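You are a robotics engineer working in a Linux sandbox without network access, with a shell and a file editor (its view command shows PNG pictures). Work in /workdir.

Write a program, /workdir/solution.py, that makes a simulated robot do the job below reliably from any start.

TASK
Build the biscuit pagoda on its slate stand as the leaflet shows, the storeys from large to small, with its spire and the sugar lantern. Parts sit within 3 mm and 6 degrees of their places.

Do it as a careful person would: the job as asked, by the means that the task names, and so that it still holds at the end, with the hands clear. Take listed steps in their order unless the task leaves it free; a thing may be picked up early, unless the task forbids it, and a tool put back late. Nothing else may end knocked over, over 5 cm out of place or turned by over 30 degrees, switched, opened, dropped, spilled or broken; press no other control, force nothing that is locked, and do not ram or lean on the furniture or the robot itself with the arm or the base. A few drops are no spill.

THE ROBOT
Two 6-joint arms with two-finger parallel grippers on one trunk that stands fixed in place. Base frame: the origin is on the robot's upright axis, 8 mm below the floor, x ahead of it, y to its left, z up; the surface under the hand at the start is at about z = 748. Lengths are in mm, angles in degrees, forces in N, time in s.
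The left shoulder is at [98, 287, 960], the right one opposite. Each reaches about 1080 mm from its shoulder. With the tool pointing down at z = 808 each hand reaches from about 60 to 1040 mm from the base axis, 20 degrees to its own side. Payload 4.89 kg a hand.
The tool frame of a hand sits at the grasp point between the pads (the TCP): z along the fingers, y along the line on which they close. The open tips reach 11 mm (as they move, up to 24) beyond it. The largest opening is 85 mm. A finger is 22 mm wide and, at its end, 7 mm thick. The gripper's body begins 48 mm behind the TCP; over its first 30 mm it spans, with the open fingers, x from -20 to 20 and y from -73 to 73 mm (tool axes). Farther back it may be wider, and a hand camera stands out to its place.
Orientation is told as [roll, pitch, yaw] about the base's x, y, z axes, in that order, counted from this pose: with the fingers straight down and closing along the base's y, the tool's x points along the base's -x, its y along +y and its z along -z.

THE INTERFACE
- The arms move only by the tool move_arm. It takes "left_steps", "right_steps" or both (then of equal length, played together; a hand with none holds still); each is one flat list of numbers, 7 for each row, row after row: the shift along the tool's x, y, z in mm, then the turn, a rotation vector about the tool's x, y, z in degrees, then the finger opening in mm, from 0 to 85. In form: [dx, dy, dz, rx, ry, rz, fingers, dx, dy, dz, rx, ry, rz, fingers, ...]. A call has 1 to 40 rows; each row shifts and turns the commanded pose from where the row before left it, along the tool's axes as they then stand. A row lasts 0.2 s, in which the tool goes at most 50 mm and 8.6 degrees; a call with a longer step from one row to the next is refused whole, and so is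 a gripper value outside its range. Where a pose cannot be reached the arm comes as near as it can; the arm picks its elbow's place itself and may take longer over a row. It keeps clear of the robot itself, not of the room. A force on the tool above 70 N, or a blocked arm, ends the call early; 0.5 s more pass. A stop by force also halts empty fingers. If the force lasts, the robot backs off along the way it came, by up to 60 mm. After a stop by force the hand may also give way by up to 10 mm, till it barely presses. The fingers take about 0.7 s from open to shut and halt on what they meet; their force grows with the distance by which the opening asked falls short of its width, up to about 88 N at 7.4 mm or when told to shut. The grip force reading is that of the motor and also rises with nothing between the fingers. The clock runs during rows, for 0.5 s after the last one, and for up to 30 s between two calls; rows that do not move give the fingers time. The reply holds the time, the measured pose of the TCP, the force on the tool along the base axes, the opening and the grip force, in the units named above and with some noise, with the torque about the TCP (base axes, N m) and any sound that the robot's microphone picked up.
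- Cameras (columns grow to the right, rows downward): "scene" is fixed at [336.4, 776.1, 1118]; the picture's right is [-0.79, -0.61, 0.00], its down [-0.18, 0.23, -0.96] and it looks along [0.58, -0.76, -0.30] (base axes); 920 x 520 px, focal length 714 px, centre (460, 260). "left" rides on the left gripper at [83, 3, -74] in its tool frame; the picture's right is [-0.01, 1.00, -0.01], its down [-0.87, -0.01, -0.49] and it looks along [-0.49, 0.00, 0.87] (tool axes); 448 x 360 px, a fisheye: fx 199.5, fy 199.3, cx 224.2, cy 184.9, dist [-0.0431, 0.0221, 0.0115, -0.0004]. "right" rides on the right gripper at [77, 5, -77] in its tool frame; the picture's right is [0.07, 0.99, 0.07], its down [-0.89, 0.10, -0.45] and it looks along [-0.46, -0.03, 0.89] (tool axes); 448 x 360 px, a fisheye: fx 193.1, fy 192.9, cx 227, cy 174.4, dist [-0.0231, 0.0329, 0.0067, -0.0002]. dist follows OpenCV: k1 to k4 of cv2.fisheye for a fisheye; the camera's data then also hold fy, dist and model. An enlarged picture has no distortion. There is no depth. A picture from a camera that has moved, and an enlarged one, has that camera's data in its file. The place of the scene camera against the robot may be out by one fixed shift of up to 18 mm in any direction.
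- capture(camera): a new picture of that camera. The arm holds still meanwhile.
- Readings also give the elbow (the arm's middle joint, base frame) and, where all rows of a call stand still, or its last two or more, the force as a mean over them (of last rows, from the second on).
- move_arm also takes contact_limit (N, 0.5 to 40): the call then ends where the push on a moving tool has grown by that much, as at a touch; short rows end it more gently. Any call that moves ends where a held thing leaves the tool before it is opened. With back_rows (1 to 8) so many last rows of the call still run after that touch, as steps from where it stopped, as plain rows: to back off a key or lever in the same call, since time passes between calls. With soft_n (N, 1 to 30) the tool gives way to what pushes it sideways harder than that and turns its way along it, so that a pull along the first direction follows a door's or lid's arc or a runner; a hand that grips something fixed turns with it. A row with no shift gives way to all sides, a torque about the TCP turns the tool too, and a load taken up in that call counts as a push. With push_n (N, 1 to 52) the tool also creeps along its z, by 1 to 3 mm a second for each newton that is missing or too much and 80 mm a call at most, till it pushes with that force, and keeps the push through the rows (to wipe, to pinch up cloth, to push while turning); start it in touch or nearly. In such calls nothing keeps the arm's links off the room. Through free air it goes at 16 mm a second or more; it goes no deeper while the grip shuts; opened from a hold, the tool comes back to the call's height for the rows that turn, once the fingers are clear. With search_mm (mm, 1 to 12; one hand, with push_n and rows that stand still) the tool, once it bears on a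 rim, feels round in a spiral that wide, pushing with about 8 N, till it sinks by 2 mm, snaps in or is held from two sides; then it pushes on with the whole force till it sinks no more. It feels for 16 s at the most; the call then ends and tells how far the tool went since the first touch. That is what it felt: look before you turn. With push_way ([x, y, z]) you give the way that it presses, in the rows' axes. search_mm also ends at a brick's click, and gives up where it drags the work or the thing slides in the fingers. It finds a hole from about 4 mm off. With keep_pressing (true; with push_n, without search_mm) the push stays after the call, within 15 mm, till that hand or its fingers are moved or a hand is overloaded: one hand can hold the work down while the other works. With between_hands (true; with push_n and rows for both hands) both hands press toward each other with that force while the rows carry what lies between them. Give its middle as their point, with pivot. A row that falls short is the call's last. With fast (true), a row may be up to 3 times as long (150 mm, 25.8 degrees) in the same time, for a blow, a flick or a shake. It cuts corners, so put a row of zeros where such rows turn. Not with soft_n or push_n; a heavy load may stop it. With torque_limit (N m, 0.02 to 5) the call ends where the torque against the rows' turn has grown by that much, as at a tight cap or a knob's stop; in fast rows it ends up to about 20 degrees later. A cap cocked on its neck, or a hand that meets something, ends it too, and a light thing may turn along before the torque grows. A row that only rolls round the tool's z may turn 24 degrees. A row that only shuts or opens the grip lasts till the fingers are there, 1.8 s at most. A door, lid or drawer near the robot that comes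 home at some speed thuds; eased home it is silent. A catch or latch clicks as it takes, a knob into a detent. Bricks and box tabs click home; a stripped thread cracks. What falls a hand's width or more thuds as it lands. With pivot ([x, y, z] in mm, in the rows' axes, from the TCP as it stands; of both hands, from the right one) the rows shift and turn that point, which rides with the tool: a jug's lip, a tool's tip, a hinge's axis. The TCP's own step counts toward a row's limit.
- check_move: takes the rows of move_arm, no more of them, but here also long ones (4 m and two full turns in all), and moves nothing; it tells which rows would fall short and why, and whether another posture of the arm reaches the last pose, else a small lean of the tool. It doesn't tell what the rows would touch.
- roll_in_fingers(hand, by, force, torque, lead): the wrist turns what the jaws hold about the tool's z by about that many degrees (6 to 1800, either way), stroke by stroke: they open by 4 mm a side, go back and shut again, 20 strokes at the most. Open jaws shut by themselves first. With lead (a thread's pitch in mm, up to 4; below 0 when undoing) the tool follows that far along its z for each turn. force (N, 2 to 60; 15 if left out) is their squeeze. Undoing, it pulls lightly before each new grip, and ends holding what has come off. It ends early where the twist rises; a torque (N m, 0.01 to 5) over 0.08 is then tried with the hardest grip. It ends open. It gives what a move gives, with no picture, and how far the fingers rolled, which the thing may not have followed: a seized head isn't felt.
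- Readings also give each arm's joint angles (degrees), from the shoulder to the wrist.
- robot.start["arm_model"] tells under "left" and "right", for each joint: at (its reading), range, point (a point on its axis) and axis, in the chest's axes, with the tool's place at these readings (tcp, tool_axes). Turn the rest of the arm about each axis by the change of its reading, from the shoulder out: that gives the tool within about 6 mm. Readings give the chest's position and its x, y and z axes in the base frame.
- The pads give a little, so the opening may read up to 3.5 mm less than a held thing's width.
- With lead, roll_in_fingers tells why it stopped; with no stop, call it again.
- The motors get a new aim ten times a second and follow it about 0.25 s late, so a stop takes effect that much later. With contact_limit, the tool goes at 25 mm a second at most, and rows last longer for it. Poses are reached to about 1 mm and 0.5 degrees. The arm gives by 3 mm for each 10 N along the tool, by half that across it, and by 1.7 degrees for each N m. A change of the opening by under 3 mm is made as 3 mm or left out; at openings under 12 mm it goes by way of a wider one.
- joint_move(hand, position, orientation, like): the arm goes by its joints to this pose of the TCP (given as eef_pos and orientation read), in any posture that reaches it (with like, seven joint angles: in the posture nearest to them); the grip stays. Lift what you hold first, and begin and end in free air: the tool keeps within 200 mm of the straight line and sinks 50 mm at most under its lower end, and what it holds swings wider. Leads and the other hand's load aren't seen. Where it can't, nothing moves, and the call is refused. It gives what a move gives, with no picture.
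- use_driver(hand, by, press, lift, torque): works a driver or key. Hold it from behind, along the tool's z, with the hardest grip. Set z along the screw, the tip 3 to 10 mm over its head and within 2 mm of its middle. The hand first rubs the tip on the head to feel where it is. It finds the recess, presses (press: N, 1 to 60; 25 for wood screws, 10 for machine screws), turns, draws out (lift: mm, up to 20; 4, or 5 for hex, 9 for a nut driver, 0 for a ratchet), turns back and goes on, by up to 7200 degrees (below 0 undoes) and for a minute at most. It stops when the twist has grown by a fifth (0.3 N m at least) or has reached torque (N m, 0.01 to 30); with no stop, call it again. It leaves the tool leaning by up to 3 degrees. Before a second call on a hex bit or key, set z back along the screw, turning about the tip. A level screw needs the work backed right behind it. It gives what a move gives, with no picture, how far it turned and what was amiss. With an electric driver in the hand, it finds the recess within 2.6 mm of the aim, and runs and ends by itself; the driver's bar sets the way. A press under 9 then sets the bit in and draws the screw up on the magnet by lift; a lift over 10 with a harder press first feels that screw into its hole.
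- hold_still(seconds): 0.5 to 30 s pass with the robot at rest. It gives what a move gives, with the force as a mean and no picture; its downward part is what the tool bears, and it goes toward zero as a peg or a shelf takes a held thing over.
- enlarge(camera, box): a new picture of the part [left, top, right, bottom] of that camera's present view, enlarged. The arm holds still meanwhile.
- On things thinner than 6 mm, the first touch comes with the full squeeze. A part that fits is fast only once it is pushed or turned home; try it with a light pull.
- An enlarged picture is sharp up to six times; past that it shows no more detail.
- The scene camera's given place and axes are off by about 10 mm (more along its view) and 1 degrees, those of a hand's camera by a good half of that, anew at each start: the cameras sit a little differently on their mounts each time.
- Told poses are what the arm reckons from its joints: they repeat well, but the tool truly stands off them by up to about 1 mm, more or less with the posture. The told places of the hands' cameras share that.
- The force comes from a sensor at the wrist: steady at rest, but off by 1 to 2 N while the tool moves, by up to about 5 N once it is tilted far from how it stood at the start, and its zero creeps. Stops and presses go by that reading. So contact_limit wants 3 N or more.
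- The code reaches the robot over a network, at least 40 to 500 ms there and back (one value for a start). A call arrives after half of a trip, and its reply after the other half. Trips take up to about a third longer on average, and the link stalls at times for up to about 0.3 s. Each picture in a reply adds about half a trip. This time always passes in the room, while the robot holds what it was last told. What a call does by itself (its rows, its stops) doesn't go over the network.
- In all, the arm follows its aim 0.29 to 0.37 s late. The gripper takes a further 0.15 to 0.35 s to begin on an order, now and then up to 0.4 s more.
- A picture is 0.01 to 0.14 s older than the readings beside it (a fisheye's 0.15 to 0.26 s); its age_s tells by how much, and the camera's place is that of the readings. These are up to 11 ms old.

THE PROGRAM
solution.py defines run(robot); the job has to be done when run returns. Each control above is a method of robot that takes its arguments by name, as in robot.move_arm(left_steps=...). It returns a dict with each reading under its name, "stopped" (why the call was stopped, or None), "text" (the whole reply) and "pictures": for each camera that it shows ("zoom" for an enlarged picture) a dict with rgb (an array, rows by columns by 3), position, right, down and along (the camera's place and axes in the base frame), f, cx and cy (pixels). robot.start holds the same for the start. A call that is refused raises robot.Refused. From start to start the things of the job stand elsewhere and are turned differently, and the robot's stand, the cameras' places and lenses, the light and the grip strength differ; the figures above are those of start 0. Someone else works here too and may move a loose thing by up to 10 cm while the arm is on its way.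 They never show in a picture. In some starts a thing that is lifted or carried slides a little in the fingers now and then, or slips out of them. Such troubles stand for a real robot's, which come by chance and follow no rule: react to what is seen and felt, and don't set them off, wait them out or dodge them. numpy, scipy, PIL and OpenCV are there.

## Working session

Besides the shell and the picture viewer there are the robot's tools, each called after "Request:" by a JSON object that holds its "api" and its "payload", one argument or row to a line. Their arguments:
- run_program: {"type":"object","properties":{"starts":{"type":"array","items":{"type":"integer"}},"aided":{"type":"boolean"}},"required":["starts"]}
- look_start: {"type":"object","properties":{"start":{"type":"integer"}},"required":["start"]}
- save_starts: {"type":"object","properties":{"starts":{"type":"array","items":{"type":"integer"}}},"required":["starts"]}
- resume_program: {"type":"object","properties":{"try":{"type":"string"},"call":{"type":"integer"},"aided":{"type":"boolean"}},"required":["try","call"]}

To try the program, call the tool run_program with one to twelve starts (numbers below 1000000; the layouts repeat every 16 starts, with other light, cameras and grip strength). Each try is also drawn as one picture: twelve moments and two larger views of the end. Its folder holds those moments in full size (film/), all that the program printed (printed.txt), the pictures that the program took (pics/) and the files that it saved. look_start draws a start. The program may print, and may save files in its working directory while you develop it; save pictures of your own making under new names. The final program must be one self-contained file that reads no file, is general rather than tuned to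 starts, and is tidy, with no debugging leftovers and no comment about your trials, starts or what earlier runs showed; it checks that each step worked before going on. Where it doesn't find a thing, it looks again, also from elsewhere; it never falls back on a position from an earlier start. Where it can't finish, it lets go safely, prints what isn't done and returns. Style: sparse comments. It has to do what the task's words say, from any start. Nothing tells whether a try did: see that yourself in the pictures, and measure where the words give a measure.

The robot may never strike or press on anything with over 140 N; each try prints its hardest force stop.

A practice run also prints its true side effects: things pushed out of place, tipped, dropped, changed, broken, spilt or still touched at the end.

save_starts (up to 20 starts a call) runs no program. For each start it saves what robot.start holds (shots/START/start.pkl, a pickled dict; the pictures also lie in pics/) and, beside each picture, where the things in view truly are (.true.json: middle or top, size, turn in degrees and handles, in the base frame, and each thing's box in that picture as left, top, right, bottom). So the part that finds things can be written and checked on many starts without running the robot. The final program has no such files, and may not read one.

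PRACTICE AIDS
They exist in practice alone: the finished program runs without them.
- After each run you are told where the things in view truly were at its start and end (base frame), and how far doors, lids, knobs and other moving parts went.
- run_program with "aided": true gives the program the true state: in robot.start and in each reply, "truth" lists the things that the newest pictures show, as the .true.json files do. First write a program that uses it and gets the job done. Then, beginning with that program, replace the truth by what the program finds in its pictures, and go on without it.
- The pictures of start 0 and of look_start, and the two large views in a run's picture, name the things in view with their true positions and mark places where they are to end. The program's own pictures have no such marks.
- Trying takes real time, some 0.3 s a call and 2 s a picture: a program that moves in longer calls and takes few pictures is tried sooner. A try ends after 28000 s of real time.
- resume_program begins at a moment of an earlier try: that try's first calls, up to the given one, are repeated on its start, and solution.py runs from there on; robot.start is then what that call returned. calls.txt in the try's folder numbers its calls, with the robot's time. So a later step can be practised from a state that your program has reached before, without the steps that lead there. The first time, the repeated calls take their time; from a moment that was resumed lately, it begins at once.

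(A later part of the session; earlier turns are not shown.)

```bash
cd /workdir && cat src/f_find.py
```

```text
# ---------------------------------------------------------------- finding things

WORK_LOW, WORK_HIGH = np.array([540.0, -660.0]), np.array([1140.0, 760.0])
VOXEL = 5.0


def stand_guesses(view, level, scale, count=4, cell=2.0):
    """Likely poses of the stand, by matching its plan against the picture as seen from above."""
    plan = lattice(WORK_LOW - 60, WORK_HIGH + 60, cell)
    uv = view.project(np.dstack([plan, np.full(plan.shape[:2], level - 4)]))
    grey = np.log(sample(view.layer('smooth'), uv).mean(2) + 10)
    grey[~view.inside(uv)] = np.median(grey[view.inside(uv)])
    patch = lattice((-130, -130), (130, 130), cell)
    found = []
    for yaw in range(0, 360, 5):
        x, y = np.moveaxis(patch @ rot(Z * yaw)[:2, :2] / scale + (25, 0), 2, 0)
        edge = np.maximum(np.abs(x - 25) - 105, np.abs(y) - 70)
        rim, plinth = (edge > 2) & (edge < 12), np.maximum(np.abs(x), np.abs(y)) < 34
        slate = (edge < 0) & ~plinth
        scores = [cv2.matchTemplate(grey, (m / m.sum()).astype(np.float32), cv2.TM_CCORR) for m in (rim, plinth, slate)]
        mottle = cv2.matchTemplate(grey * grey, (slate / slate.sum()).astype(np.float32), cv2.TM_CCORR) - scores[2] ** 2
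        score = np.minimum(scores[0], scores[1]) + 0.3 * scores[0] - 1.3 * scores[2] - np.sqrt(np.abs(mottle))
        i, j = np.unravel_index(score.argmax(), score.shape)
        middle = np.r_[plan[i + len(patch) // 2, j + len(patch) // 2], level]
        found.append((score[i, j], pose(middle - 25 * scale * heading(yaw), rot(Z * yaw))))
    guesses = []
    for _, T in sorted(found, key=lambda f: -f[0]):
        if all(gap(T, G)[0] > 30 or gap(T, G)[1] > 20 for G in guesses):
            guesses.append(T)
    return guesses[:count]


def solve_mount(shots, stand, known_scale):
    """Camera mount, stand pose and kit scale that best explain where the stand's edges were seen."""
    def unpack(x):
        return pose(x[:3], rot(x[3:6])), stand.T @ pose(x[6:9], rot(x[9:12])), stand.scale + x[12] / 100

    def misfit(x):
        mount, T, scale = unpack(x)
        parts = [x[:13] / (8, 8, 8, 1, 1, 1, 50, 50, 50, 1, 1, 20, 0.03 if known_scale else 4), x[13:] / 0.2]
        for (lens, local, uv), shift in zip(shots, x[13:].reshape(-1, 3)):
            camera = shifted(camera_pose(lens), shift) @ mount
            parts.append((lens_project(lens, apply(inv(camera) @ T, local * scale)) - uv).ravel() / 0.4)
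        return np.concatenate(parts)

    result = least_squares(misfit, np.zeros(13 + 3 * len(shots)), method='lm')
    return (*unpack(result.x), float(np.sqrt(np.mean(result.fun ** 2))))


def votes(views, colour, grid, bodies=(), sideways=False):
    """Share of the views in which each point has the colour, leaving out what known bodies account for."""
    alike = [b for b in bodies if b.shape.colour == ('green' if colour == 'green' else 'amber')]
    total = weight = single = 0
    for view in views:
        uv, ray = view.project(grid), view.eye - grid
        far = np.linalg.norm(ray, axis=-1)
        tint = sample(view.layer(colour) * view.uncovered(alike), uv)
        telling = sample(view.uncovered(bodies), uv)
        if sideways:
            telling = telling * ramp(ray[..., 2] / far, 1.0, 0.6)
        w = view.inside(uv) * ramp(far, 800, 400) * np.maximum(tint, telling)
        total, weight, single = total + w * tint, weight + w, np.maximum(single, w * tint)
    return (total - 0.6 * single) / (weight + 0.3)


def table_top(views, plan):
    pale = ndimage.binary_opening(votes(views, 'pale', plan) > 0.6, iterations=4)
    mask = np.zeros(pale.shape, np.uint8)
    if pale.any():
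        cv2.fillConvexPoly(mask, cv2.convexHull(np.argwhere(pale)[:, ::-1].astype(np.int32)), 1)
    return mask > 0


def spots(share, blur, spacing):
    """How well each point of the grid suits a coloured spot of this size."""
    return (ndimage.gaussian_filter(share, np.array(blur) / VOXEL, mode='constant')
            - 0.4 * ndimage.gaussian_filter(share, (spacing / VOXEL, spacing / VOXEL, 0)))


def ranked(views, trials, others):
    """Fitted trials with their quality, the one that explains most edges first."""
    fits = [(track(views, trial, (2, 2, 2, 3, 3, 3), others), trial) for trial in trials]
    return sorted(fits, key=lambda f: (0.5 - f[0]) * (1 if isinstance(f[1].shape, Ornament) else f[1].shape.half))


def recognise(views, point, parts, others):
    """Which of these parts the views show near the point: its quality and a fitted copy of it."""
    places = lattice(point - 27, point + 27, 3).reshape(-1, 3)
    best = 0.0, None
    for turns in parts[0].shape.postures():
        trials = [t for part in parts for t in sweep(views, part, turns, places, others)[:max(1, 5 // len(parts))]]
        first = ranked(views, trials, others)[0][1]
        best = max(best, ranked(views, [part.at(first.T) for part in parts], others)[0], key=lambda f: f[0])
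        if best[0] > 0.72 or len(parts) > 3:
            break
    return best


class Finder(Cell):
    """Calibrates the hand cameras on the stand and keeps track of where the parts are."""

    def __init__(self, robot):
        super().__init__(robot)
        self.stand = Body('slate stand', Stand(), scale=0.96)
        self.parts = []
        for size, wall, panes, roof in (('large', 44, 5, 66), ('middle', 38, 4, 58), ('small', 32, 3, 50)):
            self.parts += [Body(size + ' wall, slot up', Wall(wall, panes, 1)), Body(size + ' wall, slot down', Wall(wall, panes, -1)),
                           Body(size + ' roof', Roof(roof, size == 'small'))]
        self.parts += [Body('sugar lantern', lantern_shape()), Body('spire', spire_shape())]
        self.bodies = [self.stand] + self.parts
        self.placed = []
        self.examined = []

    def loose(self):
        return [p for p in self.parts if p not in self.placed and all(p is not arm.held for arm in self.arms)]

    def overview(self, arm, x, y, azimuth=180, elevation=68):
        for back, more in ((0, 0), (60, 0), (0, 80), (60, 80), (120, 80), (200, 120)):
            T = self.eye_pose(arm, np.array([x - back, y, self.board]), azimuth, elevation, 310 + more)
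            if arm.kin.spare(T) > 10 and self.room(arm, [T])[0] > 25:
                self.travel(arm, T)
                break
        self.wait()
        return self.capture(arm)

    def find_stand(self, arm):
        sign = np.sign(arm.kin.base[1])
        for x, y in ((830, 120), (780, -60), (800, 300), (700, 100)):
            view = self.overview(arm, x, y * sign)
            fits = []
            for T in stand_guesses(view, self.board + 24 * self.stand.scale, self.stand.scale):
                trial = self.stand.at(T)
                fits.append((track([view], trial, (5, 5, 8, 0.7, 0.7, 3)), trial.T))
            quality, T = max(fits, key=lambda f: f[0])
            if quality > 0.55:
                self.stand.T = T
                return
        raise Setback('the slate stand is not to be seen')

    def calibration_shots(self, arm, stand, known_scale):
        shots, error = [], np.inf
        for swing, elevation, distance, spin in ((0, 60, 330, 0), (0, 65, 215, 0), (-50, 52, 240, 0), (-20, 55, 240, -80),
                                                 (0, 38, 260, 0), (50, 52, 240, 0), (20, 55, 240, 80), (0, 60, 260, 140)):
            centre = stand.world((12, 0, 0))
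            poses = [self.eye_pose(arm, centre, bearing(arm.kin.base - centre) + swing * share, elevation - drop, distance + more, spin)
                     for more, share, drop in itertools.product((0, 40, 90), (1, 0.7), (0, 8, 16))]
            T = next((T for T in poses if arm.kin.spare(T) > 15 and self.room(arm, [T])[0] > 15), None)
            if T is None:
                continue
            self.travel(arm, T)
            self.wait(0.8)
            view = self.zoom(arm, centre, 95)
            seen = stand.at(stand.T)
            track([view], seen, (9, 9, 9, 1.5, 1.5, 2))
            refine([view], {seen: (20, 10)}, jitter=0.01)
            if agreement([view], seen) < 0.6:
                continue
            trace = Trace(view, seen, [])
            shots.append((view.lens, trace.local[::5], trace.uv[::5]))
            arm.mount, stand.T, stand.scale, error = solve_mount(shots, stand.at(stand.T), known_scale or len(shots) < 4)
        return len(shots) >= 6 and error < 1.0

    def calibrate(self):
        first, second = self.arms
        for arm in self.arms:
            self.gauge_fingers(arm)
        for _ in range(4):
            self.park(second)
            self.find_stand(first)
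            if not self.calibration_shots(first, self.stand, False):
                continue
            self.board = self.stand.world((0, 0, -24))[2]
            self.park(first)
            twin = self.stand.at(self.stand.T)
            if self.calibration_shots(second, twin, True) and np.all(np.less(gap(twin.T, self.stand.T), (3.5, 0.8))):
                second.bias = self.stand.T[:3, 3] - twin.T[:3, 3]
                second.T = shifted(second.T, second.bias)
                for part in self.parts:
                    part.scale = self.stand.scale
                return
        raise Setback('the cameras could not be calibrated on the stand')

    def survey(self, arm, attempt):
        for each in (arm, self.other(arm)):
            self.park(each)
        self.set_fingers(arm, 85)
        sign = np.sign(arm.kin.base[1])
        dx, dy, swing = ((0, 0, 0), (110, 50, -15), (-70, -50, 15))[attempt]
        stops = [(900, 90, 180, 68), (730, 260, 180, 68), (900, 420, 180, 68), (800, 430, 120, 42),
                 (720, 400, 160, 38), (700, 270, 180, 38), (740, 130, 200, 38)]
        return [self.overview(arm, x + dx, 30 + (y + dy) * sign, (azimuth + swing) * sign, elevation)
                for x, y, azimuth, elevation in stops]

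    def examine(self, point, parts):
        """Looks closely at a point for one of these parts and notes which of their kind is there, if any."""
        arm = self.nearest_arms(point)[0]
        radius = 20 + 0.85 * max(part.radius for part in parts)
        views = self.look(arm, point, radius, [], elevation=42)
        quality, found = recognise(views, point, parts, self.known())
        if quality > 0.45:
            facing = found.T[:3, 1] if isinstance(found.shape, Wall) else None
            views += self.look(arm, found.middle, radius - 10, [found], 1, 38, facing=facing, taken=[v.eye for v in views])
            kin = {part.name: part for part in self.loose() if type(part.shape) is type(found.shape)}
            quality, found = ranked(views, [part.at(found.T) for part in kin.values()], self.known())[0]
            if quality > 0.58:
                kin[found.name].T = found.T

    def prospects(self, views, kind, grid):
        """How likely each point of the grid is to hold a part of this kind that is not yet known."""
        known = self.known()
        if kind is Roof:
            score = spots(votes(views, 'green', grid, known), (20, 20, 4), kind.spacing)
        elif kind is Wall:
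            score = spots(votes(views, 'tan', grid, known), (9, 9, 11), kind.spacing)
        else:  # from above, the lantern's cap hides its colour
            score = spots(sum(votes(views, colour, grid, known, sideways=True) for colour in ('tan', 'gold')), (4, 4, 4), kind.spacing)
            for wall in (b for b in known if isinstance(b.shape, Wall)):
                score[np.linalg.norm(grid - wall.middle, axis=-1) < 60] *= 0.6
        table = ndimage.gaussian_filter(table_top(views, grid[:, :, 0]).astype(float), 4)
        for point in self.examined:
            score[np.linalg.norm(grid[:, :, 0, :2] - point[:2], axis=-1) < 20] *= 0.7
        return score * (0.25 + 0.75 * table[..., None] ** 2)

    def hunt(self, views, kind):
        """Examines the likeliest spots until all parts of one kind are found."""
        grid = lattice((*WORK_LOW, self.board - 10), (*WORK_HIGH, self.board + 60), VOXEL)
        fresh = np.ones(grid.shape[:3], bool)
        for _ in range(14):
            missing = [p for p in self.parts if p.T is None and isinstance(p.shape, kind)]
            score = fresh * self.prospects(views, kind, grid) if missing else np.zeros(1)
            if score.max() < 0.04:
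                return
            point = grid[np.unravel_index(score.argmax(), score.shape)]
            fresh &= np.linalg.norm(grid - point, axis=-1) > kind.spacing
            self.examined.append(point)
            with contextlib.suppress(Setback):
                self.examine(point, missing)

    def landing(self, point):
        """Where the middle of a part comes to rest if it falls straight down from this point."""
        while point[2] > self.board + 16 and min(b.distance(point) for b in self.known()) > 14:
            point = point - 2 * Z
        return point

    def search(self, wanted):
        """Looks for a part below where it was last seen, then all over the table, along with any others that are missing."""
        if wanted.last is not None:
            with contextlib.suppress(Setback):
                self.examine(self.landing(wanted.at(wanted.last).middle), [wanted])
            wanted.last = None
        for attempt in range(3):
            if all(part.T is not None for part in self.parts) or attempt == 2 and wanted.T is not None:
                return
            views = [view for arm in self.arms[::-1] for view in self.survey(arm, attempt)]
            for part in self.loose() if attempt else []:
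                if part.T is not None:
                    nearest = sorted(views, key=lambda v: norm(v.eye - part.middle))[:4]
                    if agreement(nearest, part, self.known()) < 0.3:
                        part.lose()
            for kind in (Roof, Wall, Ornament):
                self.hunt(views, kind)
            plan = lattice((*WORK_LOW, self.board + 13), (*WORK_HIGH, self.board + 13), 2)[:, :, 0]
            wood = ndimage.binary_opening(votes(views, 'tan', plan, self.known()) > 0.6, iterations=2)
            wood &= ndimage.binary_erosion(table_top(views, plan - 24 * Z), iterations=16)
            self.bumps = [Body('holders', Bumps(wood, 2.0, 4.0), pose(plan[0, 0]))] if wood.any() else []
            self.back = max([self.back] + [b.middle[0] + 60 for b in self.known() if not isinstance(b.shape, Ornament)])
```

```bash
cd /workdir && cat src/e_cell.py
```

```text
class Setback(Exception):
    """A step didn't work; it is taken up again after a fresh look."""

    def __init__(self, what, weight=1):
        super().__init__(what)
        self.weight = weight


class Arm:
    def __init__(self, side, start):
        self.side = side
        self.kin = Kinematics(start['arm_model'][side], pose(start['chest position'], np.array(start['chest axes']).T))
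        self.bias, self.mount = np.zeros(3), np.eye(4)
        self.held = self.hold = self.grip = None
        self.opening, self.stiffness = 85.0, None
        self.read(start)
        picture = start['pictures'][side]
        self.lens = {k: v for k, v in picture.items() if k != 'rgb'}
        self.picture_size = np.array(picture['rgb'].shape[1::-1])
        self.told_camera = inv(self.T) @ camera_pose(picture)
        self.case = tuple(apply(self.told_camera, (0, 0, -13)))

    @property
    def camera(self):
        return self.told_camera @ self.mount

    def read(self, reply):
        R = Rotation.from_euler('xyz', reply[self.side + '_orientation'], degrees=True).as_matrix() @ DOWN
        self.T = pose(np.array(reply[self.side + '_eef_pos']) + self.bias, R)
        self.width = float(np.clip(reply[self.side + '_width'], 0, 85))
        self.pinch = reply[self.side + '_finger_force']
        self.force = np.array(reply[self.side + '_ft_force'])
        if self.held:
            self.held.T = self.T @ self.hold

    def balls(self, way, opening=None):
        hand = hand_balls(self.width if opening is None else opening, self.case)
        return np.concatenate([carry(way, hand), [self.kin.balls(T) for T in way]], 1)


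class Cell:
    """Moves the arms clear of everything known and takes the pictures."""
    TABLE = 748.0

    def __init__(self, robot):
        self.robot = robot
        self.arms = [Arm(side, robot.start) for side in ('left', 'right')]
        self.bodies = []
        self.board = self.TABLE + 12
        self.back = 1000.0
        self.bumps, self.snags = [], []
        self.chance = np.random.default_rng(0)

    @property
    def clutter(self):
        """Height over the board up to which things of unknown place may reach."""
        return 85.0 if any(b.T is None for b in self.bodies) else 16.0

    def other(self, arm):
        return self.arms[1 - self.arms.index(arm)]

    def nearest_arms(self, point):
        return sorted(self.arms, key=lambda a: norm(a.kin.base - point))

    def known(self, *without):
        names = {b.name for b in without if b}
        return [b for b in self.bodies if b.T is not None and b.name not in names]

    # -- clearance

    def clearance(self, balls, without=None, floor=None):
        """Least distance of each set of balls from all known things. Given a floor, the fingers may go down to it."""
        bulky = balls[..., 3] > 6
        height = balls[..., 2] - balls[..., 3] - self.board
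        level = self.clutter if floor is None else np.where(bulky, 8.0, floor - self.board)
        back = max(self.back, without.middle[0] + 25) if without else self.back
        behind = np.where(bulky, back + 0.45 * height - balls[..., 0] - balls[..., 3], 99)
        clear = np.minimum(height - level, behind)
        ghosts = [b.at(b.last) for b in self.bodies if b.T is None and b.last is not None]
        for body in self.known(without) + self.bumps + self.snags + ghosts:
            near = ((balls[..., :3] - body.middle) ** 2).sum(2) < (balls[..., 3] + body.radius + 25) ** 2
            if near.any():
                clear[near] = np.minimum(clear[near], body.distance(balls[near][:, :3]) - balls[near][:, 3] - 3 * bulky[near])
        return clear.min(1)

    def room(self, arm, way, opening=None, without=None, load=None, floor=None):
        """Least clearance of the arm and its load at each pose; negative where a pose is out of reach."""
        if min(arm.kin.spare(T) for T in way) < 3:
            return np.full(len(way), -99.0)
        balls = arm.balls(way, opening)
        if load:
            skin = apply(arm.hold, load.shape.skin[::1 + len(load.shape.skin) // 150] * load.scale)
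            balls = np.concatenate([balls, carry(way, np.c_[skin, np.zeros(len(skin))])], 1)
        return self.clearance(balls, without or arm.held, floor)

    def apart(self, arm, way, other_pose=None):
        other = self.other(arm)
        mine, its = arm.balls(way), other.balls([other.T if other_pose is None else other_pose])[0]
        keep = (its[:, 3] > 12) | (np.arange(len(its)) % 4 == 0)
        mine, its = mine[:, keep].reshape(-1, 4), its[keep]
        return float((cdist(mine[:, :3], its[:, :3]) - mine[:, 3:] - its[:, 3]).min())

    def route(self, arm, goal, margin=18.0):
        """Corners of a clear way to the goal, or None. The clearance asked for grows with the distance from both ends."""
        start, kin, load = arm.T, arm.kin, arm.held
        ends = [min(3.0, self.room(arm, [T], load=load)[0] - 1) for T in (start, goal)]
        apart = min(30.0, self.apart(arm, [start, goal]) - 3)

        def free(way):
            need = np.minimum(*(end + margin / 90 * np.array([sum(gap(T, E)) for T in way]) for end, E in zip(ends, (start, goal))))
            return (self.room(arm, way, load=load) > np.minimum(need, margin)).all() and self.apart(arm, way) > apart

        def linked(A, B):
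            return free(kin.between(A, B, (0.25, 0.5, 0.75))) and free(kin.path(A, B, margin + 2, 5))

        if linked(start, goal):
            return [goal]
        rng = np.random.default_rng(1)
        nodes = [shifted(T, rng.uniform((-300, -220, -20), (60, 220, 260))) for T in kin.between(start, goal, rng.uniform(size=60))]
        for T, E in ((start, goal), (goal, start)):
            steps = [25 * Z, 70 * Z, 160 * Z, Z * (E[2, 3] - T[2, 3] + 25), -60 * T[:3, 2], -130 * T[:3, 2]]
            steps += [size * unit(rng.normal(size=3) + 0.6 * (Z - T[:3, 2] - X)) for size in np.linspace(30, 280, 36)]
            nodes += [shifted(T, d) for d in steps]
        nodes.sort(key=lambda T: gap(T, start)[0] + gap(T, goal)[0] + (0.5 if load else -0.5) * T[2, 3])
        trees = [[[start]], [[goal]]]
        for T in filter(lambda T: free([T]), nodes):
            joined = []
            for tree in trees:
                nearest = tree[:1] + sorted(tree[1:], key=lambda branch: sum(gap(branch[-1], T)))[:2]
                branch = next((branch for branch in nearest if linked(branch[-1], T)), None)
                if branch:
                    tree.append(branch + [T])
                    joined.append(branch)
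            if len(joined) == 2:
                return joined[0][1:] + [T] + joined[1][::-1]
        return None

    # -- motion

    def read(self, reply):
        for arm in self.arms:
            if arm.side + '_eef_pos' in reply:
                arm.read(reply)

    def play(self, arm, way, **options):
        """Drives the tool through these poses; returns why it stopped early, or None."""
        steps = [inv(a) @ b for a, b in zip([arm.T] + way, way)]
        rows = [[*D[:3, 3], *rotvec(D), arm.opening] for D in steps]
        for i in range(0, len(rows), 40):
            reply = self.robot.move_arm(**{arm.side + '_steps': [float(x) for row in rows[i:i + 40] for x in row]}, **options)
            self.read(reply)
            if reply['stopped']:
                return reply['stopped']
        return None

    def wait(self, seconds=0.6):
        self.read(self.robot.hold_still(seconds=seconds))

    def weigh(self, arm):
        self.wait(0.5)
        return arm.force

    def gauge_fingers(self, arm):
        """Finds the grip force for each millimetre of squeeze, from the force of the empty, shut jaws."""
        self.set_fingers(arm, 0)
        self.wait()
        arm.stiffness = max(0.15 * arm.pinch, 2.0)
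        self.set_fingers(arm, 85)

    def set_fingers(self, arm, opening):
        if opening != arm.opening:
            arm.opening = float(np.clip(opening, 0, 85))
            if self.play(arm, [arm.T] * 3):
                self.wait(0.8)

    def slide(self, arm, goal, step=10.0, limit=None):
        if abs(arm.kin.roll(goal) - arm.kin.roll(arm.T)) > 60 or arm.kin.spare(goal) < 0:
            raise Setback('the %s arm is at the end of its range' % arm.side)
        if self.apart(arm, [goal]) < 15 and not self.other(arm).held:
            self.park(self.other(arm), [goal])
        way = arm.kin.path(arm.T, goal, step, min(step, 7.0), ease=not limit)
        return self.play(arm, way, **({'contact_limit': limit} if limit else {}))

    def settle(self, arm, goal, point=None, within=0.4):
        """The arm moves in steps of about a millimetre: nudges it until a point that rides with the tool is over its goal."""
        mark = np.zeros(3) if point is None else apply(inv(arm.T), point)
        for attempt in range(9):
            miss, twist = apply(goal, mark) - apply(arm.T, mark), rotvec(goal @ inv(arm.T))
            twist *= np.abs(twist) > 0.5 + 0.03 * attempt
            miss[2] *= abs(miss[2]) > 0.7
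            if norm(miss) < within + 0.04 * attempt and not twist.any():
                return
            here = apply(arm.T, mark)
            aim = pose(here + 0.7 * miss, rot(0.7 * twist)) @ shifted(arm.T, -here)
            self.play(arm, arm.kin.path(arm.T, aim, 2.0, 1.0, ease=False) + [aim] * 2)

    def travel(self, arm, goal, make_room=True, within=(5, 2)):
        for _ in range(3):
            corners = self.route(arm, goal) if self.apart(arm, [goal]) > 25 else None
            if corners is None and make_room and not self.other(arm).held:
                self.park(self.other(arm), [goal, shifted(goal, 150 * Z)])
                corners = self.route(arm, goal)
            corners = corners or self.route(arm, goal, 7.0)
            if corners is None or self.apart(arm, [goal]) < 3:
                raise Setback('no clear way for the %s arm' % arm.side)
            way = []
            for a, b in zip([arm.T] + corners, corners):
                way += arm.kin.path(a, b, 30.0 if arm.held else 40.0)
            stopped = self.play(arm, way)
            if stopped and arm.held:
                raise Setback(stopped)
            if not stopped and np.all(np.less(gap(arm.T, goal), within)):
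                return
        raise Setback('the %s arm did not arrive' % arm.side)

    def home(self, arm):
        """A pose on the arm's own side from which its camera overlooks the middle of the table."""
        return self.eye_pose(arm, np.array([800, 70, self.board + 60]), 125 * np.sign(arm.kin.base[1]), 27, 560)

    def park(self, arm, needed=()):
        """Takes the arm home, or further aside if the other one needs the room now or at these poses; tells which."""
        other = self.other(arm)
        free = self.apart(other, [other.T, *needed], self.home(arm)) > 60
        goal = self.home(arm) if free else pose((500, 1.42 * arm.kin.base[1], self.board + 300), DOWN)
        if sum(gap(arm.T, goal)) > 30:
            self.travel(arm, goal, make_room=False)
        return free

    # -- pictures

    def view_of(self, arm, picture):
        balls = np.vstack([a.balls([a.T])[0] for a in self.arms])
        return View(picture, shifted(camera_pose(picture), arm.bias) @ arm.mount, balls)

    def capture(self, arm):
        return self.view_of(arm, self.robot.capture(camera=arm.side)['pictures'][arm.side])

    def zoom(self, arm, centre, radius):
        q = apply(inv(arm.T @ arm.camera), centre)
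        if q[2] < 0.45 * norm(q):
            return self.capture(arm)
        half = np.clip(radius * norm(q) / q[2] ** 2, 0.17, 0.8)
        uv = lens_project(arm.lens, np.array([(*corner, 1) for corner in square(half, *(q[:2] / q[2]))]))
        low = np.maximum([uv[[0, 3], 0].max(), uv[[0, 1], 1].max()], 0)
        high = np.minimum([uv[[1, 2], 0].min(), uv[[2, 3], 1].min()], arm.picture_size)
        if (high - low).min() < 16:
            return self.capture(arm)
        box = [int(round(x)) for x in (*low, *high)]
        return self.view_of(arm, self.robot.enlarge(camera=arm.side, box=box)['pictures']['zoom'])

    def eye_pose(self, arm, centre, azimuth, elevation, distance, spin=0.0):
        """Tool pose from which the camera sees the centre from that direction, past the fingers."""
        toward = -rot(heading(azimuth - 90) * elevation) @ heading(azimuth)
        R = axes(toward, heading(azimuth - 90)) @ rot(Z * spin) @ rot(Y * 15)
        return pose(centre - toward * distance - R @ arm.camera[:3, 3], R)

    def viewpoints(self, arm, centre, subjects, elevation, distance, taken, facing):
        """Clear poses that show the subjects well from other directions than the eyes already taken, best first."""
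        home, other = bearing(arm.kin.base - centre), self.other(arm)
        options = []
        for swing, rise, more, spin in itertools.product(range(-90, 91, 15), (0, -10, 12, 25), (0, 60, 130, 220), (0, -45, 45)):
            T = self.eye_pose(arm, centre, home + swing, elevation + rise, distance + more, spin)
            eye = apply(T, arm.camera[:3, 3])
            cost = abs(swing) / 300 + abs(rise) / 60 + more / 300 + abs(spin) / 200 + sum(gap(arm.T, T)) / 2000
            cost += sum(max(0, 55 - angle(eye - centre, e - centre)) / 25 for e in taken) + self.chance.uniform(0, 0.08)
            if facing is not None:
                cost += 2 * max(0, 0.6 - abs(unit(eye - centre) @ facing))
            options.append((cost, T, eye))
        found = []
        for cost, T, eye in sorted(options, key=lambda o: o[0]):
            if len(found) > 30 or len(found) > 3 and cost > min(f[0] for f in found):
                break
            if arm.kin.spare(T, 0.85) < 15 or self.room(arm, [T])[0] < 22 or self.apart(arm, [T]) < 65:
                continue
            balls = np.vstack([arm.balls([T])[0], other.balls([other.T])[0]])
            for body in subjects:
                points = body.world(body.shape.features(body.local(eye))[0][::4])
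                cost += 2.5 * (1 - in_sight(points, eye, balls, self.known(body)).mean()) / len(subjects)
            found.append((cost, T))
        return [T for _, T in sorted(found, key=lambda f: f[0])]

    def look(self, arm, centre, radius, subjects, count=2, elevation=45, distance=220, facing=None, taken=()):
        other, views = self.other(arm), []
        if not other.held:
            self.park(other, [self.eye_pose(arm, centre, bearing(arm.kin.base - centre), rise, distance) for rise in (elevation, 70)])
        for _ in range(count):
            options = self.viewpoints(arm, centre, subjects, elevation, distance, [*taken, *(v.eye for v in views)], facing)
            T = next((T for T in options[:4] if not other.held or self.route(arm, T)), None)
            if T is None:
                raise Setback('no viewpoint for the %s arm' % arm.side)
            if sum(gap(arm.T, T)) > 30:
                self.travel(arm, T, within=(150, 45))
                self.wait()
            views.append(self.zoom(arm, centre, radius))
        return views
```

```bash
cd /workdir && cat src/a_geom.py src/b_shapes.py
```

```text
"""Builds the biscuit pagoda: finds the parts with the cameras, plans grasps, and sets each part in by sight and touch."""
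import contextlib
import functools
import itertools

import cv2
import numpy as np
from scipy import ndimage
from scipy.optimize import least_squares
from scipy.sparse.csgraph import dijkstra
from scipy.spatial.distance import cdist
from scipy.spatial.transform import Rotation

X, Y, Z = np.eye(3)
DOWN = np.diag([-1.0, 1.0, -1.0])


# ---------------------------------------------------------------- geometry

def norm(v):
    return float(np.vdot(v, v)) ** 0.5


def unit(v):
    v = np.asarray(v, float)
    return v / ((norm(v) if v.ndim == 1 else np.linalg.norm(v, axis=-1, keepdims=True)) + 1e-12)


def cross(a, b):
    return np.array([a[1] * b[2] - a[2] * b[1], a[2] * b[0] - a[0] * b[2], a[0] * b[1] - a[1] * b[0]])


def rot(degrees):
    return cv2.Rodrigues(np.radians(np.asarray(degrees, float)))[0]


def rotvec(R):
    return Rotation.from_matrix(R[:3, :3]).as_rotvec(degrees=True)


def pose(p=(0, 0, 0), R=None):
    T = np.eye(4)
    T[:3, 3] = p
    if R is not None:
        T[:3, :3] = R
    return T


def turn(degrees):
    return pose(R=rot(degrees))


def inv(T):
    return pose(-T[:3, :3].T @ T[:3, 3], T[:3, :3].T)


def apply(T, points):
    return np.asarray(points, float) @ T[:3, :3].T + T[:3, 3]


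def shifted(T, d):
    return pose(d) @ T


def angle(a, b):
    return float(np.degrees(np.arctan2(norm(cross(a, b)), np.dot(a, b))))


def angle_about(axis, a, b):
    return float(np.degrees(np.arctan2(cross(a, b) @ axis, a @ b - (a @ axis) * (b @ axis))))


def wrap(a, period=360.0):
    return (a + period / 2) % period - period / 2


def heading(degrees):
    return np.array([np.cos(np.radians(degrees)), np.sin(np.radians(degrees)), 0.0])


def bearing(v):
    return float(np.degrees(np.arctan2(v[1], v[0])))


def axes(z, y):
    z = unit(z)
    x = unit(cross(y, z))
    return np.column_stack([x, cross(z, x), z])


def gap(A, B):
    """Distance and angle between two poses."""
    chord = min(1.0, norm(A[:3, :3] - B[:3, :3]) / np.sqrt(8))
    return norm(A[:3, 3] - B[:3, 3]), float(np.degrees(2 * np.arcsin(chord)))


# ---------------------------------------------------------------- shapes of the kit (mm, before its common scale)

SHARP, ROUNDED, ICING = range(3)


def box_distance(p, low, high):
    q = np.maximum(np.asarray(low) - p, p - np.asarray(high))
    return np.linalg.norm(np.maximum(q, 0), axis=-1) + np.minimum(q.max(-1), 0)


def both_distance(a, b):
    return np.hypot(np.maximum(a, 0), np.maximum(b, 0)) + np.minimum(np.maximum(a, b), 0)


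def rectangle(x0, x1, y0, y1):
    return [(x0, y0), (x1, y0), (x1, y1), (x0, y1)]


def square(half, x=0.0, y=0.0):
    return rectangle(x - half, x + half, y - half, y + half)


def cross_socket(a=18.5, b=3.95):
    return [(a, -b), (a, b), (b, b), (b, a), (-b, a), (-b, b), (-a, b), (-a, -b), (-b, -b), (-b, -a), (b, -a), (b, -b)]


def lattice(low, high, step):
    ticks = [np.linspace(a, b, max(2, int(round((b - a) / step)) + 1)) for a, b in zip(low, high)]
    return np.stack(np.meshgrid(*ticks, indexing='ij'), -1)


def spun(turns, step, period=360):
    return [rot(Z * yaw) @ R for R in turns for yaw in np.arange(0, period, step)]


class Figure:
    """Signed distance to a plane polygon."""

    def __init__(self, corners, cell=0.2):
        corners = np.array(corners, float)
        self.cell, self.low, self.high = cell, corners.min(0) - 12, corners.max(0) + 12
        mask = np.zeros((np.ceil((self.high - self.low) / cell).astype(int) + 1)[::-1], np.uint8)
        cv2.fillPoly(mask, [np.round((corners - self.low) / cell).astype(np.int32)], 1)
        self.table = (ndimage.distance_transform_edt(1 - mask) - ndimage.distance_transform_edt(mask)) * cell

    def __call__(self, u, v):
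        cu, cv = np.clip(u, self.low[0], self.high[0]), np.clip(v, self.low[1], self.high[1])
        near = self.table[np.rint((cv - self.low[1]) / self.cell).astype(int),
                          np.rint((cu - self.low[0]) / self.cell).astype(int)]
        return near + 0.95 * np.hypot(u - cu, v - cv)


class Shape:
    colour = None
    rounding = 0.0
    clarity = 1.0
    squeeze = 0.0

    def __init__(self, low, high):
        self.low, self.high = np.array(low, float), np.array(high, float)
        self.middle = (self.low + self.high) / 2
        self.radius = norm(self.high - self.middle)
        self.rows = []

    def distance(self, p):
        return box_distance(p, self.low, self.high)

    def coloured(self, p):
        return np.ones(len(p), bool)

    def add_edge(self, a, b, n1, n2, kind=SHARP, step=2.5):
        a, b = np.array(a, float), np.array(b, float)
        length = norm(b - a)
        if length > 2:
            count = max(1, int(round((length - 1) / step)))
            for t in (0.5 + (np.arange(count) + 0.5) * (length - 1) / count) / length:
                self.rows.append([*(a + t * (b - a)), *unit(b - a), *n1, *n2, kind])

    def add_rim(self, corners, z, face=Z, hole=False, step=2.5):
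        for a, b in zip(corners, corners[1:] + corners[:1]):
            side = unit([b[1] - a[1], a[0] - b[0], 0]) * (-1 if hole else 1)
            self.add_edge((*a, z), (*b, z), face, side, step=step)

    def add_uprights(self, half, z0, z1):
        for sx, sy in itertools.product((-1, 1), repeat=2):
            self.add_edge((sx * half, sy * half, z0), (sx * half, sy * half, z1), sx * X, sy * Y)

    def finish(self, step):
        self.edges = np.array(self.rows)
        p = lattice(self.low, self.high, step).reshape(-1, 3)
        p = p[np.abs(self.distance(p)) < step / 2]
        for _ in range(3):
            n = unit(np.stack([self.distance(p + 0.7 * e) - self.distance(p - 0.7 * e) for e in (X, Y, Z)], 1))
            p = p - n * self.distance(p)[:, None]
        self.skin, self.normals = p, n

    def features(self, eye):
        """Points, directions and kinds of the edges that face an eye."""
        P, D, N1, N2 = (self.edges[:, i:i + 3] for i in (0, 3, 6, 9))
        kind = self.edges[:, 12]
        sight = unit(eye - P)
        a, b = (N1 * sight).sum(1), (N2 * sight).sum(1)
        outline = (a > 0) != (b > 0)
        keep = np.select([kind == SHARP, kind == ROUNDED], [outline | (np.minimum(a, b) > 0.12), outline], a > 0.3)
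        keep &= np.abs((D * sight).sum(1)) < 0.95
        out = unit(np.cross(D, sight))
        out *= np.sign((out * (N1 + N2)).sum(1))[:, None]
        inset = (N1 + N2) / (1.001 + (N1 * N2).sum(1))[:, None]
        P = P + (self.rounding * outline)[:, None] * (out - inset)
        return P[keep], D[keep], kind[keep]


class Stand(Shape):
    """Origin in the mouth of the plinth's socket, x along the slate."""
    lantern_hole = np.array([100.0, -35.0, -8.0])

    def __init__(self):
        super().__init__((-80, -70, -24), (130, 70, 0))
        self.add_rim(cross_socket(), 0, hole=True)
        self.add_rim(square(34), 0, step=4)
        self.add_rim(square(4.4, *self.lantern_hole[:2]), -8, hole=True, step=2)
        first = len(self.rows)
        self.add_rim(rectangle(-80, 130, -70, 70), -8, step=6)
        for row in self.rows[first:]:
            row[12] = ROUNDED
        self.rounding = 0.4
        self.finish(8)

    def distance(self, p):
        return np.minimum(box_distance(p, self.low, (130, 70, -8)), box_distance(p, (-34, -34, -9), (34, 34, 0)))


class Wall(Shape):
    """Origin in the middle, faces along y; the slot opens upward (1) or downward (-1)."""
    colour = 'amber'
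    rounding = 0.6
    shoulder, tab = 21.0, 5.0
    period, lying, pinch, spacing = 180, 90 * X, 5.0, 35

    def __init__(self, half, panes, slot):
        super().__init__((-half, -3.5, -26), (half, 3.5, 26))
        self.half, self.slot = half, slot
        right = [(16.8, -26), (18, -24.8), (18, -21), (half - 0.7, -21), (half, -20.3), (half, 20.3), (half - 0.7, 21),
                 (18, 21), (18, 24.8), (16.8, 26), (5, 26), (3.85, 24.8), (3.85, -0.4)]
        corners = [(x * slot, z * slot) for x, z in right + [(-x, z) for x, z in right[::-1]]]
        self.figure = Figure(corners)
        sides = [unit([b[1] - a[1], 0, a[0] - b[0]]) for a, b in zip(corners, corners[1:] + corners[:1])]
        for i, (a, b) in enumerate(zip(corners, corners[1:] + corners[:1])):
            for s in (-1, 1):
                self.add_edge((a[0], 3.5 * s, a[1]), (b[0], 3.5 * s, b[1]), s * Y, sides[i], ROUNDED)
            if cross(sides[i - 1], sides[i])[1] < 0:
                self.add_edge((a[0], -3, a[1]), (a[0], 3, a[1]), sides[i - 1], sides[i], ROUNDED, 1.5)
        for s, hand in itertools.product((-1, 1), repeat=2):
            bars = hand * np.linspace(11, half - 4, panes + 1)
            lines = [((a, z), (b, z)) for z in (-17, -8, 8, 17) for a, b in zip(bars, bars[1:])]
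            lines += [((x, -8), (x, 8)) for x in bars]
            lines += [((x, 8 * up), (x, 17 * up)) for x in bars[[0, -1]] for up in (-1, 1)]
            for a, b in lines:
                self.add_edge((a[0], 3.7 * s, a[1]), (b[0], 3.7 * s, b[1]), s * Y, s * Y, ICING, 4.2)
        self.finish(3.5)

    def distance(self, p):
        return both_distance(self.figure(p[..., 0], p[..., 2]), np.abs(p[..., 1]) - 3.5)

    def postures(self):
        yield spun([np.eye(3)], 6, 180)
        yield spun([rot(X * 90)], 8)
        yield spun([rot(X * lean) @ rot(Y * edge) for lean in (25, 45, 62, 77) for edge in (0, 90, 180, 270)], 12)
        yield spun([rot(Y * edge) for edge in (-12, 12, 90, 168, 180, 192, 270)], 10, 180)


class Roof(Shape):
    """Origin in the mouth of the socket on its underside."""
    colour = 'green'
    height, block, eave = 26.0, 24.9, 4.0
    period, lying, pinch, spacing = 90, 0 * X, 11.0, 60

    def __init__(self, half, top):
        super().__init__((-half, -half, 0), (half, half, self.height))
        self.half = half
        self.add_rim(square(4.4) if top else cross_socket(), self.height, hole=True, step=1.5 if top else 2.5)
        self.add_rim(cross_socket(), 0, face=-Z, hole=True)
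        self.add_rim(square(self.block), self.height, step=3)
        self.add_uprights(self.block, 17, self.height)
        ticks = np.linspace(-half, half, 25)
        for quarter in range(4):
            R = rot(Z * 90 * quarter)
            for a, b in zip(ticks, ticks[1:]):
                A, B = (R @ (half, t, self.upturn(t / half)) for t in (a, b))
                self.add_edge(A, B, R @ X, -Z, ROUNDED, 9)
                self.add_edge(A + Z * self.eave, B + Z * self.eave, R @ X, Z, ROUNDED, 9)
        self.finish(6)

    @staticmethod
    def upturn(t):
        return 0.1 + 6.2 * np.abs(t) ** 3

    def distance(self, p):
        ax, ay = np.abs(p[..., 0]), np.abs(p[..., 1])
        far = np.maximum(np.maximum(ax, ay), 1)
        out = np.clip((far - self.block) / (self.half - self.block), 0, 1)
        under = self.upturn(np.minimum(ax, ay) / far) * out ** 2
        over = under + self.eave + (16 - self.eave) * (1 - out) ** 1.7
        skirt = both_distance(both_distance(ax - self.half, ay - self.half),
                              0.92 * np.maximum(under - p[..., 2], p[..., 2] - over))
        return np.minimum(skirt, box_distance(p, (-self.block, -self.block, 0), (self.block, self.block, self.height)))

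    def postures(self):
        yield spun([np.eye(3)], 4, 90)
        yield spun([rot(heading(way) * lean) for lean in (8, 16, 26) for way in (0, 30, 60)], 6)


class Ornament(Shape):
    """A turned piece; origin at the foot of its peg. Stations are the heights and radii at which to grip it."""
    colour = 'amber'
    peg = 12.0
    period, pinch, spacing = 4, 8.0, 22

    def __init__(self, profile, stations, band, lying, clarity=1.0, squeeze=0.0):
        profile = np.array(profile, float)
        wide, self.length = profile.max(0)
        super().__init__((-wide, -wide, 0), (wide, wide, self.length))
        self.stations, self.band, self.lying, self.clarity, self.squeeze = stations, band, lying, clarity, squeeze
        self.figure = Figure(np.vstack([profile, profile[::-1] * (-1, 1)]))
        along = unit(np.diff(profile, axis=0))
        normal = np.stack([along[:, 1], -along[:, 0]], 1)
        for i in range(1, len(profile) - 1):
            r, z = profile[i]
            bend = along[i - 1, 0] * along[i, 1] - along[i - 1, 1] * along[i, 0]
            if bend > 0:
                for phi in np.linspace(0, 360, int(r * (2.6 if r > 8 else 1.5)), endpoint=False) + 23 * i:
                    h = heading(phi)
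                    n1, n2 = (n[0] * h + n[1] * Z for n in normal[i - 1:i + 1])
                    self.rows.append([*(r * h + z * Z), *heading(phi + 90), *n1, *n2, ROUNDED])
        flanks = []
        for a, b, d, n in zip(profile, profile[1:], along, normal):
            count = int(norm(b - a) / 1.5)
            if n[0] > 0.3:
                flanks += [[*(a + (k + 0.5) / count * (b - a)), *d, *n] for k in range(count)]
        self.flanks = np.array(flanks)
        self.finish(2.5)

    def distance(self, p):
        return self.figure(np.hypot(p[..., 0], p[..., 1]), p[..., 2])

    def coloured(self, p):
        return (p[:, 2] > self.band[0]) & (p[:, 2] < self.band[1])

    def postures(self):
        yield [np.eye(3)] + spun([rot(self.lying)], 8)
        yield [R for lean in (14, 28, 40, 52, 64, 76, 108) for R in spun([rot(X * lean)], 11 / np.sin(np.radians(lean)))]

    def features(self, eye):
        found = [super().features(eye)]
        r, z, dr, dz, nr, nz = self.flanks.T
        c = (r - nz * (eye[2] - z) / nr) / max(np.hypot(eye[0], eye[1]), 1e-6)
        ok = np.abs(c) < 0.97
        for s in (-1, 1):
            phi = np.arctan2(eye[1], eye[0]) + s * np.arccos(c[ok])
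            h = np.stack([np.cos(phi), np.sin(phi)], 1)
            found.append((np.c_[h * r[ok, None], z[ok]], np.c_[h * dr[ok, None], dz[ok]], np.full(len(h), ROUNDED)))
        return tuple(np.concatenate(column) for column in zip(*found))


def spire_shape():
    profile = [(0, 0), (2.8, 0), (3.9, 1.2), (3.9, 12), (10, 12), (10, 24), (3.3, 31)]
    for i in range(7):
        z, r = 33.0 + 4.88 * i, 7.45 - 0.3 * i
        profile += [(2.9, z - 0.3), (r, z), (r, z + 1.4), (2.9, z + 1.9)]
    return Ornament(profile + [(2.9, 65.5), (4.3, 71.3), (1.1, 79), (0, 79)],
                    stations=[(21.0, 10.0), (43.5, 6.9), (58.0, 6.3)], band=(-1, 80), lying=96 * Y, clarity=0.8)


def lantern_shape():
    return Ornament([(0, 0), (2.8, 0), (3.9, 1.2), (3.9, 12), (12.5, 12), (13, 12.5), (13, 15.3), (12.3, 16), (6, 16),
                     (6, 34), (11.5, 34), (12, 34.5), (12, 36.4), (11.4, 37), (9.5, 37), (9.5, 52), (15, 52),
                     (15, 54.8), (4.8, 61.2), (3, 67), (0, 67)],
                    stations=[(53.4, 15.0), (14.0, 13.0), (35.5, 12.0)], band=(37.5, 51.5), lying=87 * Y, squeeze=3.2)


class Bumps(Shape):
    """Low obstacles, given as a mask over a plan that starts at the origin."""

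    def __init__(self, mask, cell, height):
        super().__init__((0, 0, -20), (*(np.array(mask.shape) - 1) * cell, height))
        self.cell, self.table = cell, (ndimage.distance_transform_edt(~mask) - ndimage.distance_transform_edt(mask)) * cell

    def distance(self, p):
        i, j = (np.clip(np.rint(p[..., k] / self.cell), 0, self.table.shape[k] - 1).astype(int) for k in (0, 1))
        return both_distance(self.table[i, j], p[..., 2] - self.high[2])


class Body:
    def __init__(self, name, shape, T=None, scale=1.0):
        self.name, self.shape, self.T, self.scale = name, shape, T, scale
        self.last = None

    def lose(self):
        self.last, self.T = self.T, None

    def at(self, T):
        return Body(self.name, self.shape, T, self.scale)

    def world(self, p):
        return apply(self.T, np.asarray(p, float) * self.scale)

    def local(self, p):
        return (np.asarray(p) - self.T[:3, 3]) @ self.T[:3, :3] / self.scale

    @property
    def middle(self):
        return self.world(self.shape.middle)

    @property
    def radius(self):
        return self.shape.radius * self.scale

    @property
    def rolls(self):
        return isinstance(self.shape, Ornament) and self.T is not None and abs(self.T[2, 2]) < 0.6

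    def distance(self, p):
        return self.shape.distance(self.local(p)) * self.scale

    def hides(self, points, eye):
        p = self.local(points)
        ray = self.local(eye) - p
        d = unit(ray)
        d = np.where(np.abs(d) < 1e-9, 1e-9, d)
        a, b = (self.shape.low - p) / d, (self.shape.high - p) / d
        enter = np.maximum(np.minimum(a, b).max(1), 1.0)
        leave = np.minimum(np.maximum(a, b).min(1), np.linalg.norm(ray, axis=1))
        hit = leave > enter
        if hit.any():
            t = enter[hit, None] + (leave - enter)[hit, None] * np.linspace(0.02, 0.99, 36) ** 1.4
            hit[hit] = (self.shape.distance(p[hit, None] + t[..., None] * d[hit, None]) < -0.3).any(1)
        return hit
```

```bash
cd /workdir && cat dev/joints3.py; cat dev/st.py; cat dev/sub.py; cat dev/summ.py; cat dev/mv.sh dev/lg.sh; ls runs | tr '\n' ' '
```

```text
exec(open('/workdir/dev/lib.py').read())
import re
for run in sys.argv[1:]:
    r=Run(run); L=open('/workdir/runs/%s/log.txt'%run).read().split('\n')
    for i,l in enumerate(L):
        if '> pushed_back large wall' in l and not l.rstrip().endswith('0.]'):
            n=int(re.search(r' R(\d+) track',L[i+1]).group(1)); R=r.rec[n]
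            free=[x for x in L[i-4:i] if '< lower' in x][-1].split()[4]; mv=[x for x in L[i-6:i] if ' mv ' in x][-1]
            B=mkbody(*R['after'][0]); O=[mkbody(*b) for b in R['others'] if b[0]!=B.name]; V=[r.view(c) for c in R['views']]; B0=mkbody(*R['before'][0])
            st=next(o for o in O if 'slate' in o.name)
            if (inv(st.T)@B.T)[2,3]>45: continue
            low=[o for o in O if o.name==B.name.replace('down','up')]
            refine(V,{B:(1,2),st:(0.05,0.03),**{o:(1,2) for o in low}},O,(2,1.2,0.7),0.6)
            f=apply(inv(st.T),B.world((0,0,-26))); f0=apply(inv(st.T),B0.world((0,0,-26)))
            print(run,l.split()[0][1:],B.name[-4:],free[0],'S' if 'stopped' in mv else ' ','tab',f,'thought',f0,'yaw %.1f'%wrap(bearing((inv(st.T)@B.T)[:3,0]),90),[apply(inv(st.T),o.world((0,0,-26)))[:2] for o in low],L[i+2].split()[4])
# load(run, call) -> Builder on a mock robot in the state saved at that call
import sys
_argv=sys.argv; sys.argv=sys.argv[:1]
exec(open('/workdir/dev/mock.py').read()); exec(open('/workdir/dev/restore.py').read()); sys.argv=_argv
def load(run,call):
    D=pickle.load(open('/workdir/runs/%s/states.pkl'%run,'rb')); c=max(k for k in D['states'] if k<=call)
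    b=Builder(Mock(D['start'])); restore(b,D['states'][c]); return b
def sub(f,*pairs):
    f=f if f.startswith('/') else '/workdir/src/'+f
    s=open(f).read()
    for a,b in pairs:
        assert s.count(a)==1,(f,s.count(a),a); s=s.replace(a,b)
    open(f,'w').write(s)
def cut(f,a,b,new):
    f=f if f.startswith('/') else '/workdir/src/'+f
    s=open(f).read(); i=s.index(a); j=s.index(b,i+1) if b else len(s)
    open(f,'w').write(s[:i]+new+s[j:])
import sys,re
for run in sys.argv[1:]:
    out=[];cur=None;ctx=[]
    for l in open('/workdir/runs/%s/log.txt'%run):
        m=re.match(r'\[(\d+) (\d+)\] (.*)',l)
        if not m: continue
        n,t=int(m[1]),m[3]
        if t.startswith('> seize'):
            w=t.split(' Grip')[0].replace(',','').split()[2:]
            cur=dict(name=w[0][0].upper()+':'+''.join(x[0] for x in w[1:] if x!='slot'),n=n,f=[],al=0,pb=[],ins='',w=float(re.search(r' w([\d.]+) c',t)[1]),sb=0,rel='');out.append(cur);seiz=True
        if not cur: continue
        if t.startswith(('< seize','!! SETBACK in seize')): seiz=False
        if t.startswith(' mv') and seiz:
            a=re.search(r' w ([\d.]+) ([\d.-]+) ([\d.-]+)',t)
            if float(a[1])<cur['w'] and t.split()[1].upper()==cur['name'][0]: cur['f'].append('%.0f'%float(a[3]))
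        if t.startswith('= measure'):
            cur['al']+=1; r=re.search(r'rel \[(.*?)\] \[(.*?)\]',t); p=[float(x) for x in r[1].split()]; q=[float(x) for x in r[2].split()]; cur['rel']='%.1f/%.1f'%(sum(x*x for x in p)**.5,sum(x*x for x in q)**.5)
        if t.startswith('< pushed_back'): cur['pb'].append(float(t.split()[2]))
        if t.startswith('< insert'): cur['ins']+=t.split()[2][0]
    print(run,' | '.join('%s@%d F%s m%d p%d(%.1f) %s %s'%(c['name'],c['n'],','.join(c['f']),c['al'],len(c['pb']),max(c['pb'],default=0),c['ins'],c['rel']) for c in out))
#!/bin/bash
# mv.sh run a b : compact moves, seizes and setbacks
/workdir/dev/lg.sh $1 $2 $3 400 | grep -E " mv |> seize|= measure|track|SETBACK in (seize|place|pick)|pushed_back -?[0-9]" | sed -E 's/^\[([0-9]+) [0-9]+\] +/\1 /; s/stopped in row ([0-9]+) \([a-z]* hand\): (.{28}).*/STOP\1 \2/; s/, /,/g; s/ +/ /g; s/\[ /[/g' | cut -c1-${4:-150}
#!/bin/bash
# lg.sh run from_call to_call [width] [grep -v pattern]
sed -e 's/\["[a-z]* joints allow[^"]*"\(, \)\?\]\?//' /workdir/runs/$1/log.txt | awk -v a=$2 -v b=$3 '{n=substr($1,2)+0; if(n>=a&&n<=b)print}' | grep -v -E "${5:-^$}" | cut -c1-${4:-200}
002_start0 004_start0 005_start0 006_start13 006_start8 007_start1 007_start11 007_start14 007_start2 007_start3 007_start7 008_start18 008_start24 008_start29 008_start30 009_start0 009_start10 010_start10 011_start10 012_start0 012_start10 012_start3 013_start0 014_start0 015_start0 015_start10 015_start3 016_start3 017_start3 018_start3 019_start10 019_start12 019_start3 019_start4 019_start5 019_start9 020_start3 021_start3 021_start4 021_start5 021_start9 022_start3 023_start0 023_start10 023_start12 023_start13 023_start3 023_start7 024_start17 024_start20 024_start22 024_start3 024_start32 024_start34 024_start39 024_start46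 024_start72 025_start17 025_start20 025_start22 026_start17 026_start20 026_start22 026_start3 027_start17 027_start20 027_start3 028_start22 028_start32 028_start34 028_start39 029_start32 030_start20 030_start3 030_start34 030_start46 030_start72 
```

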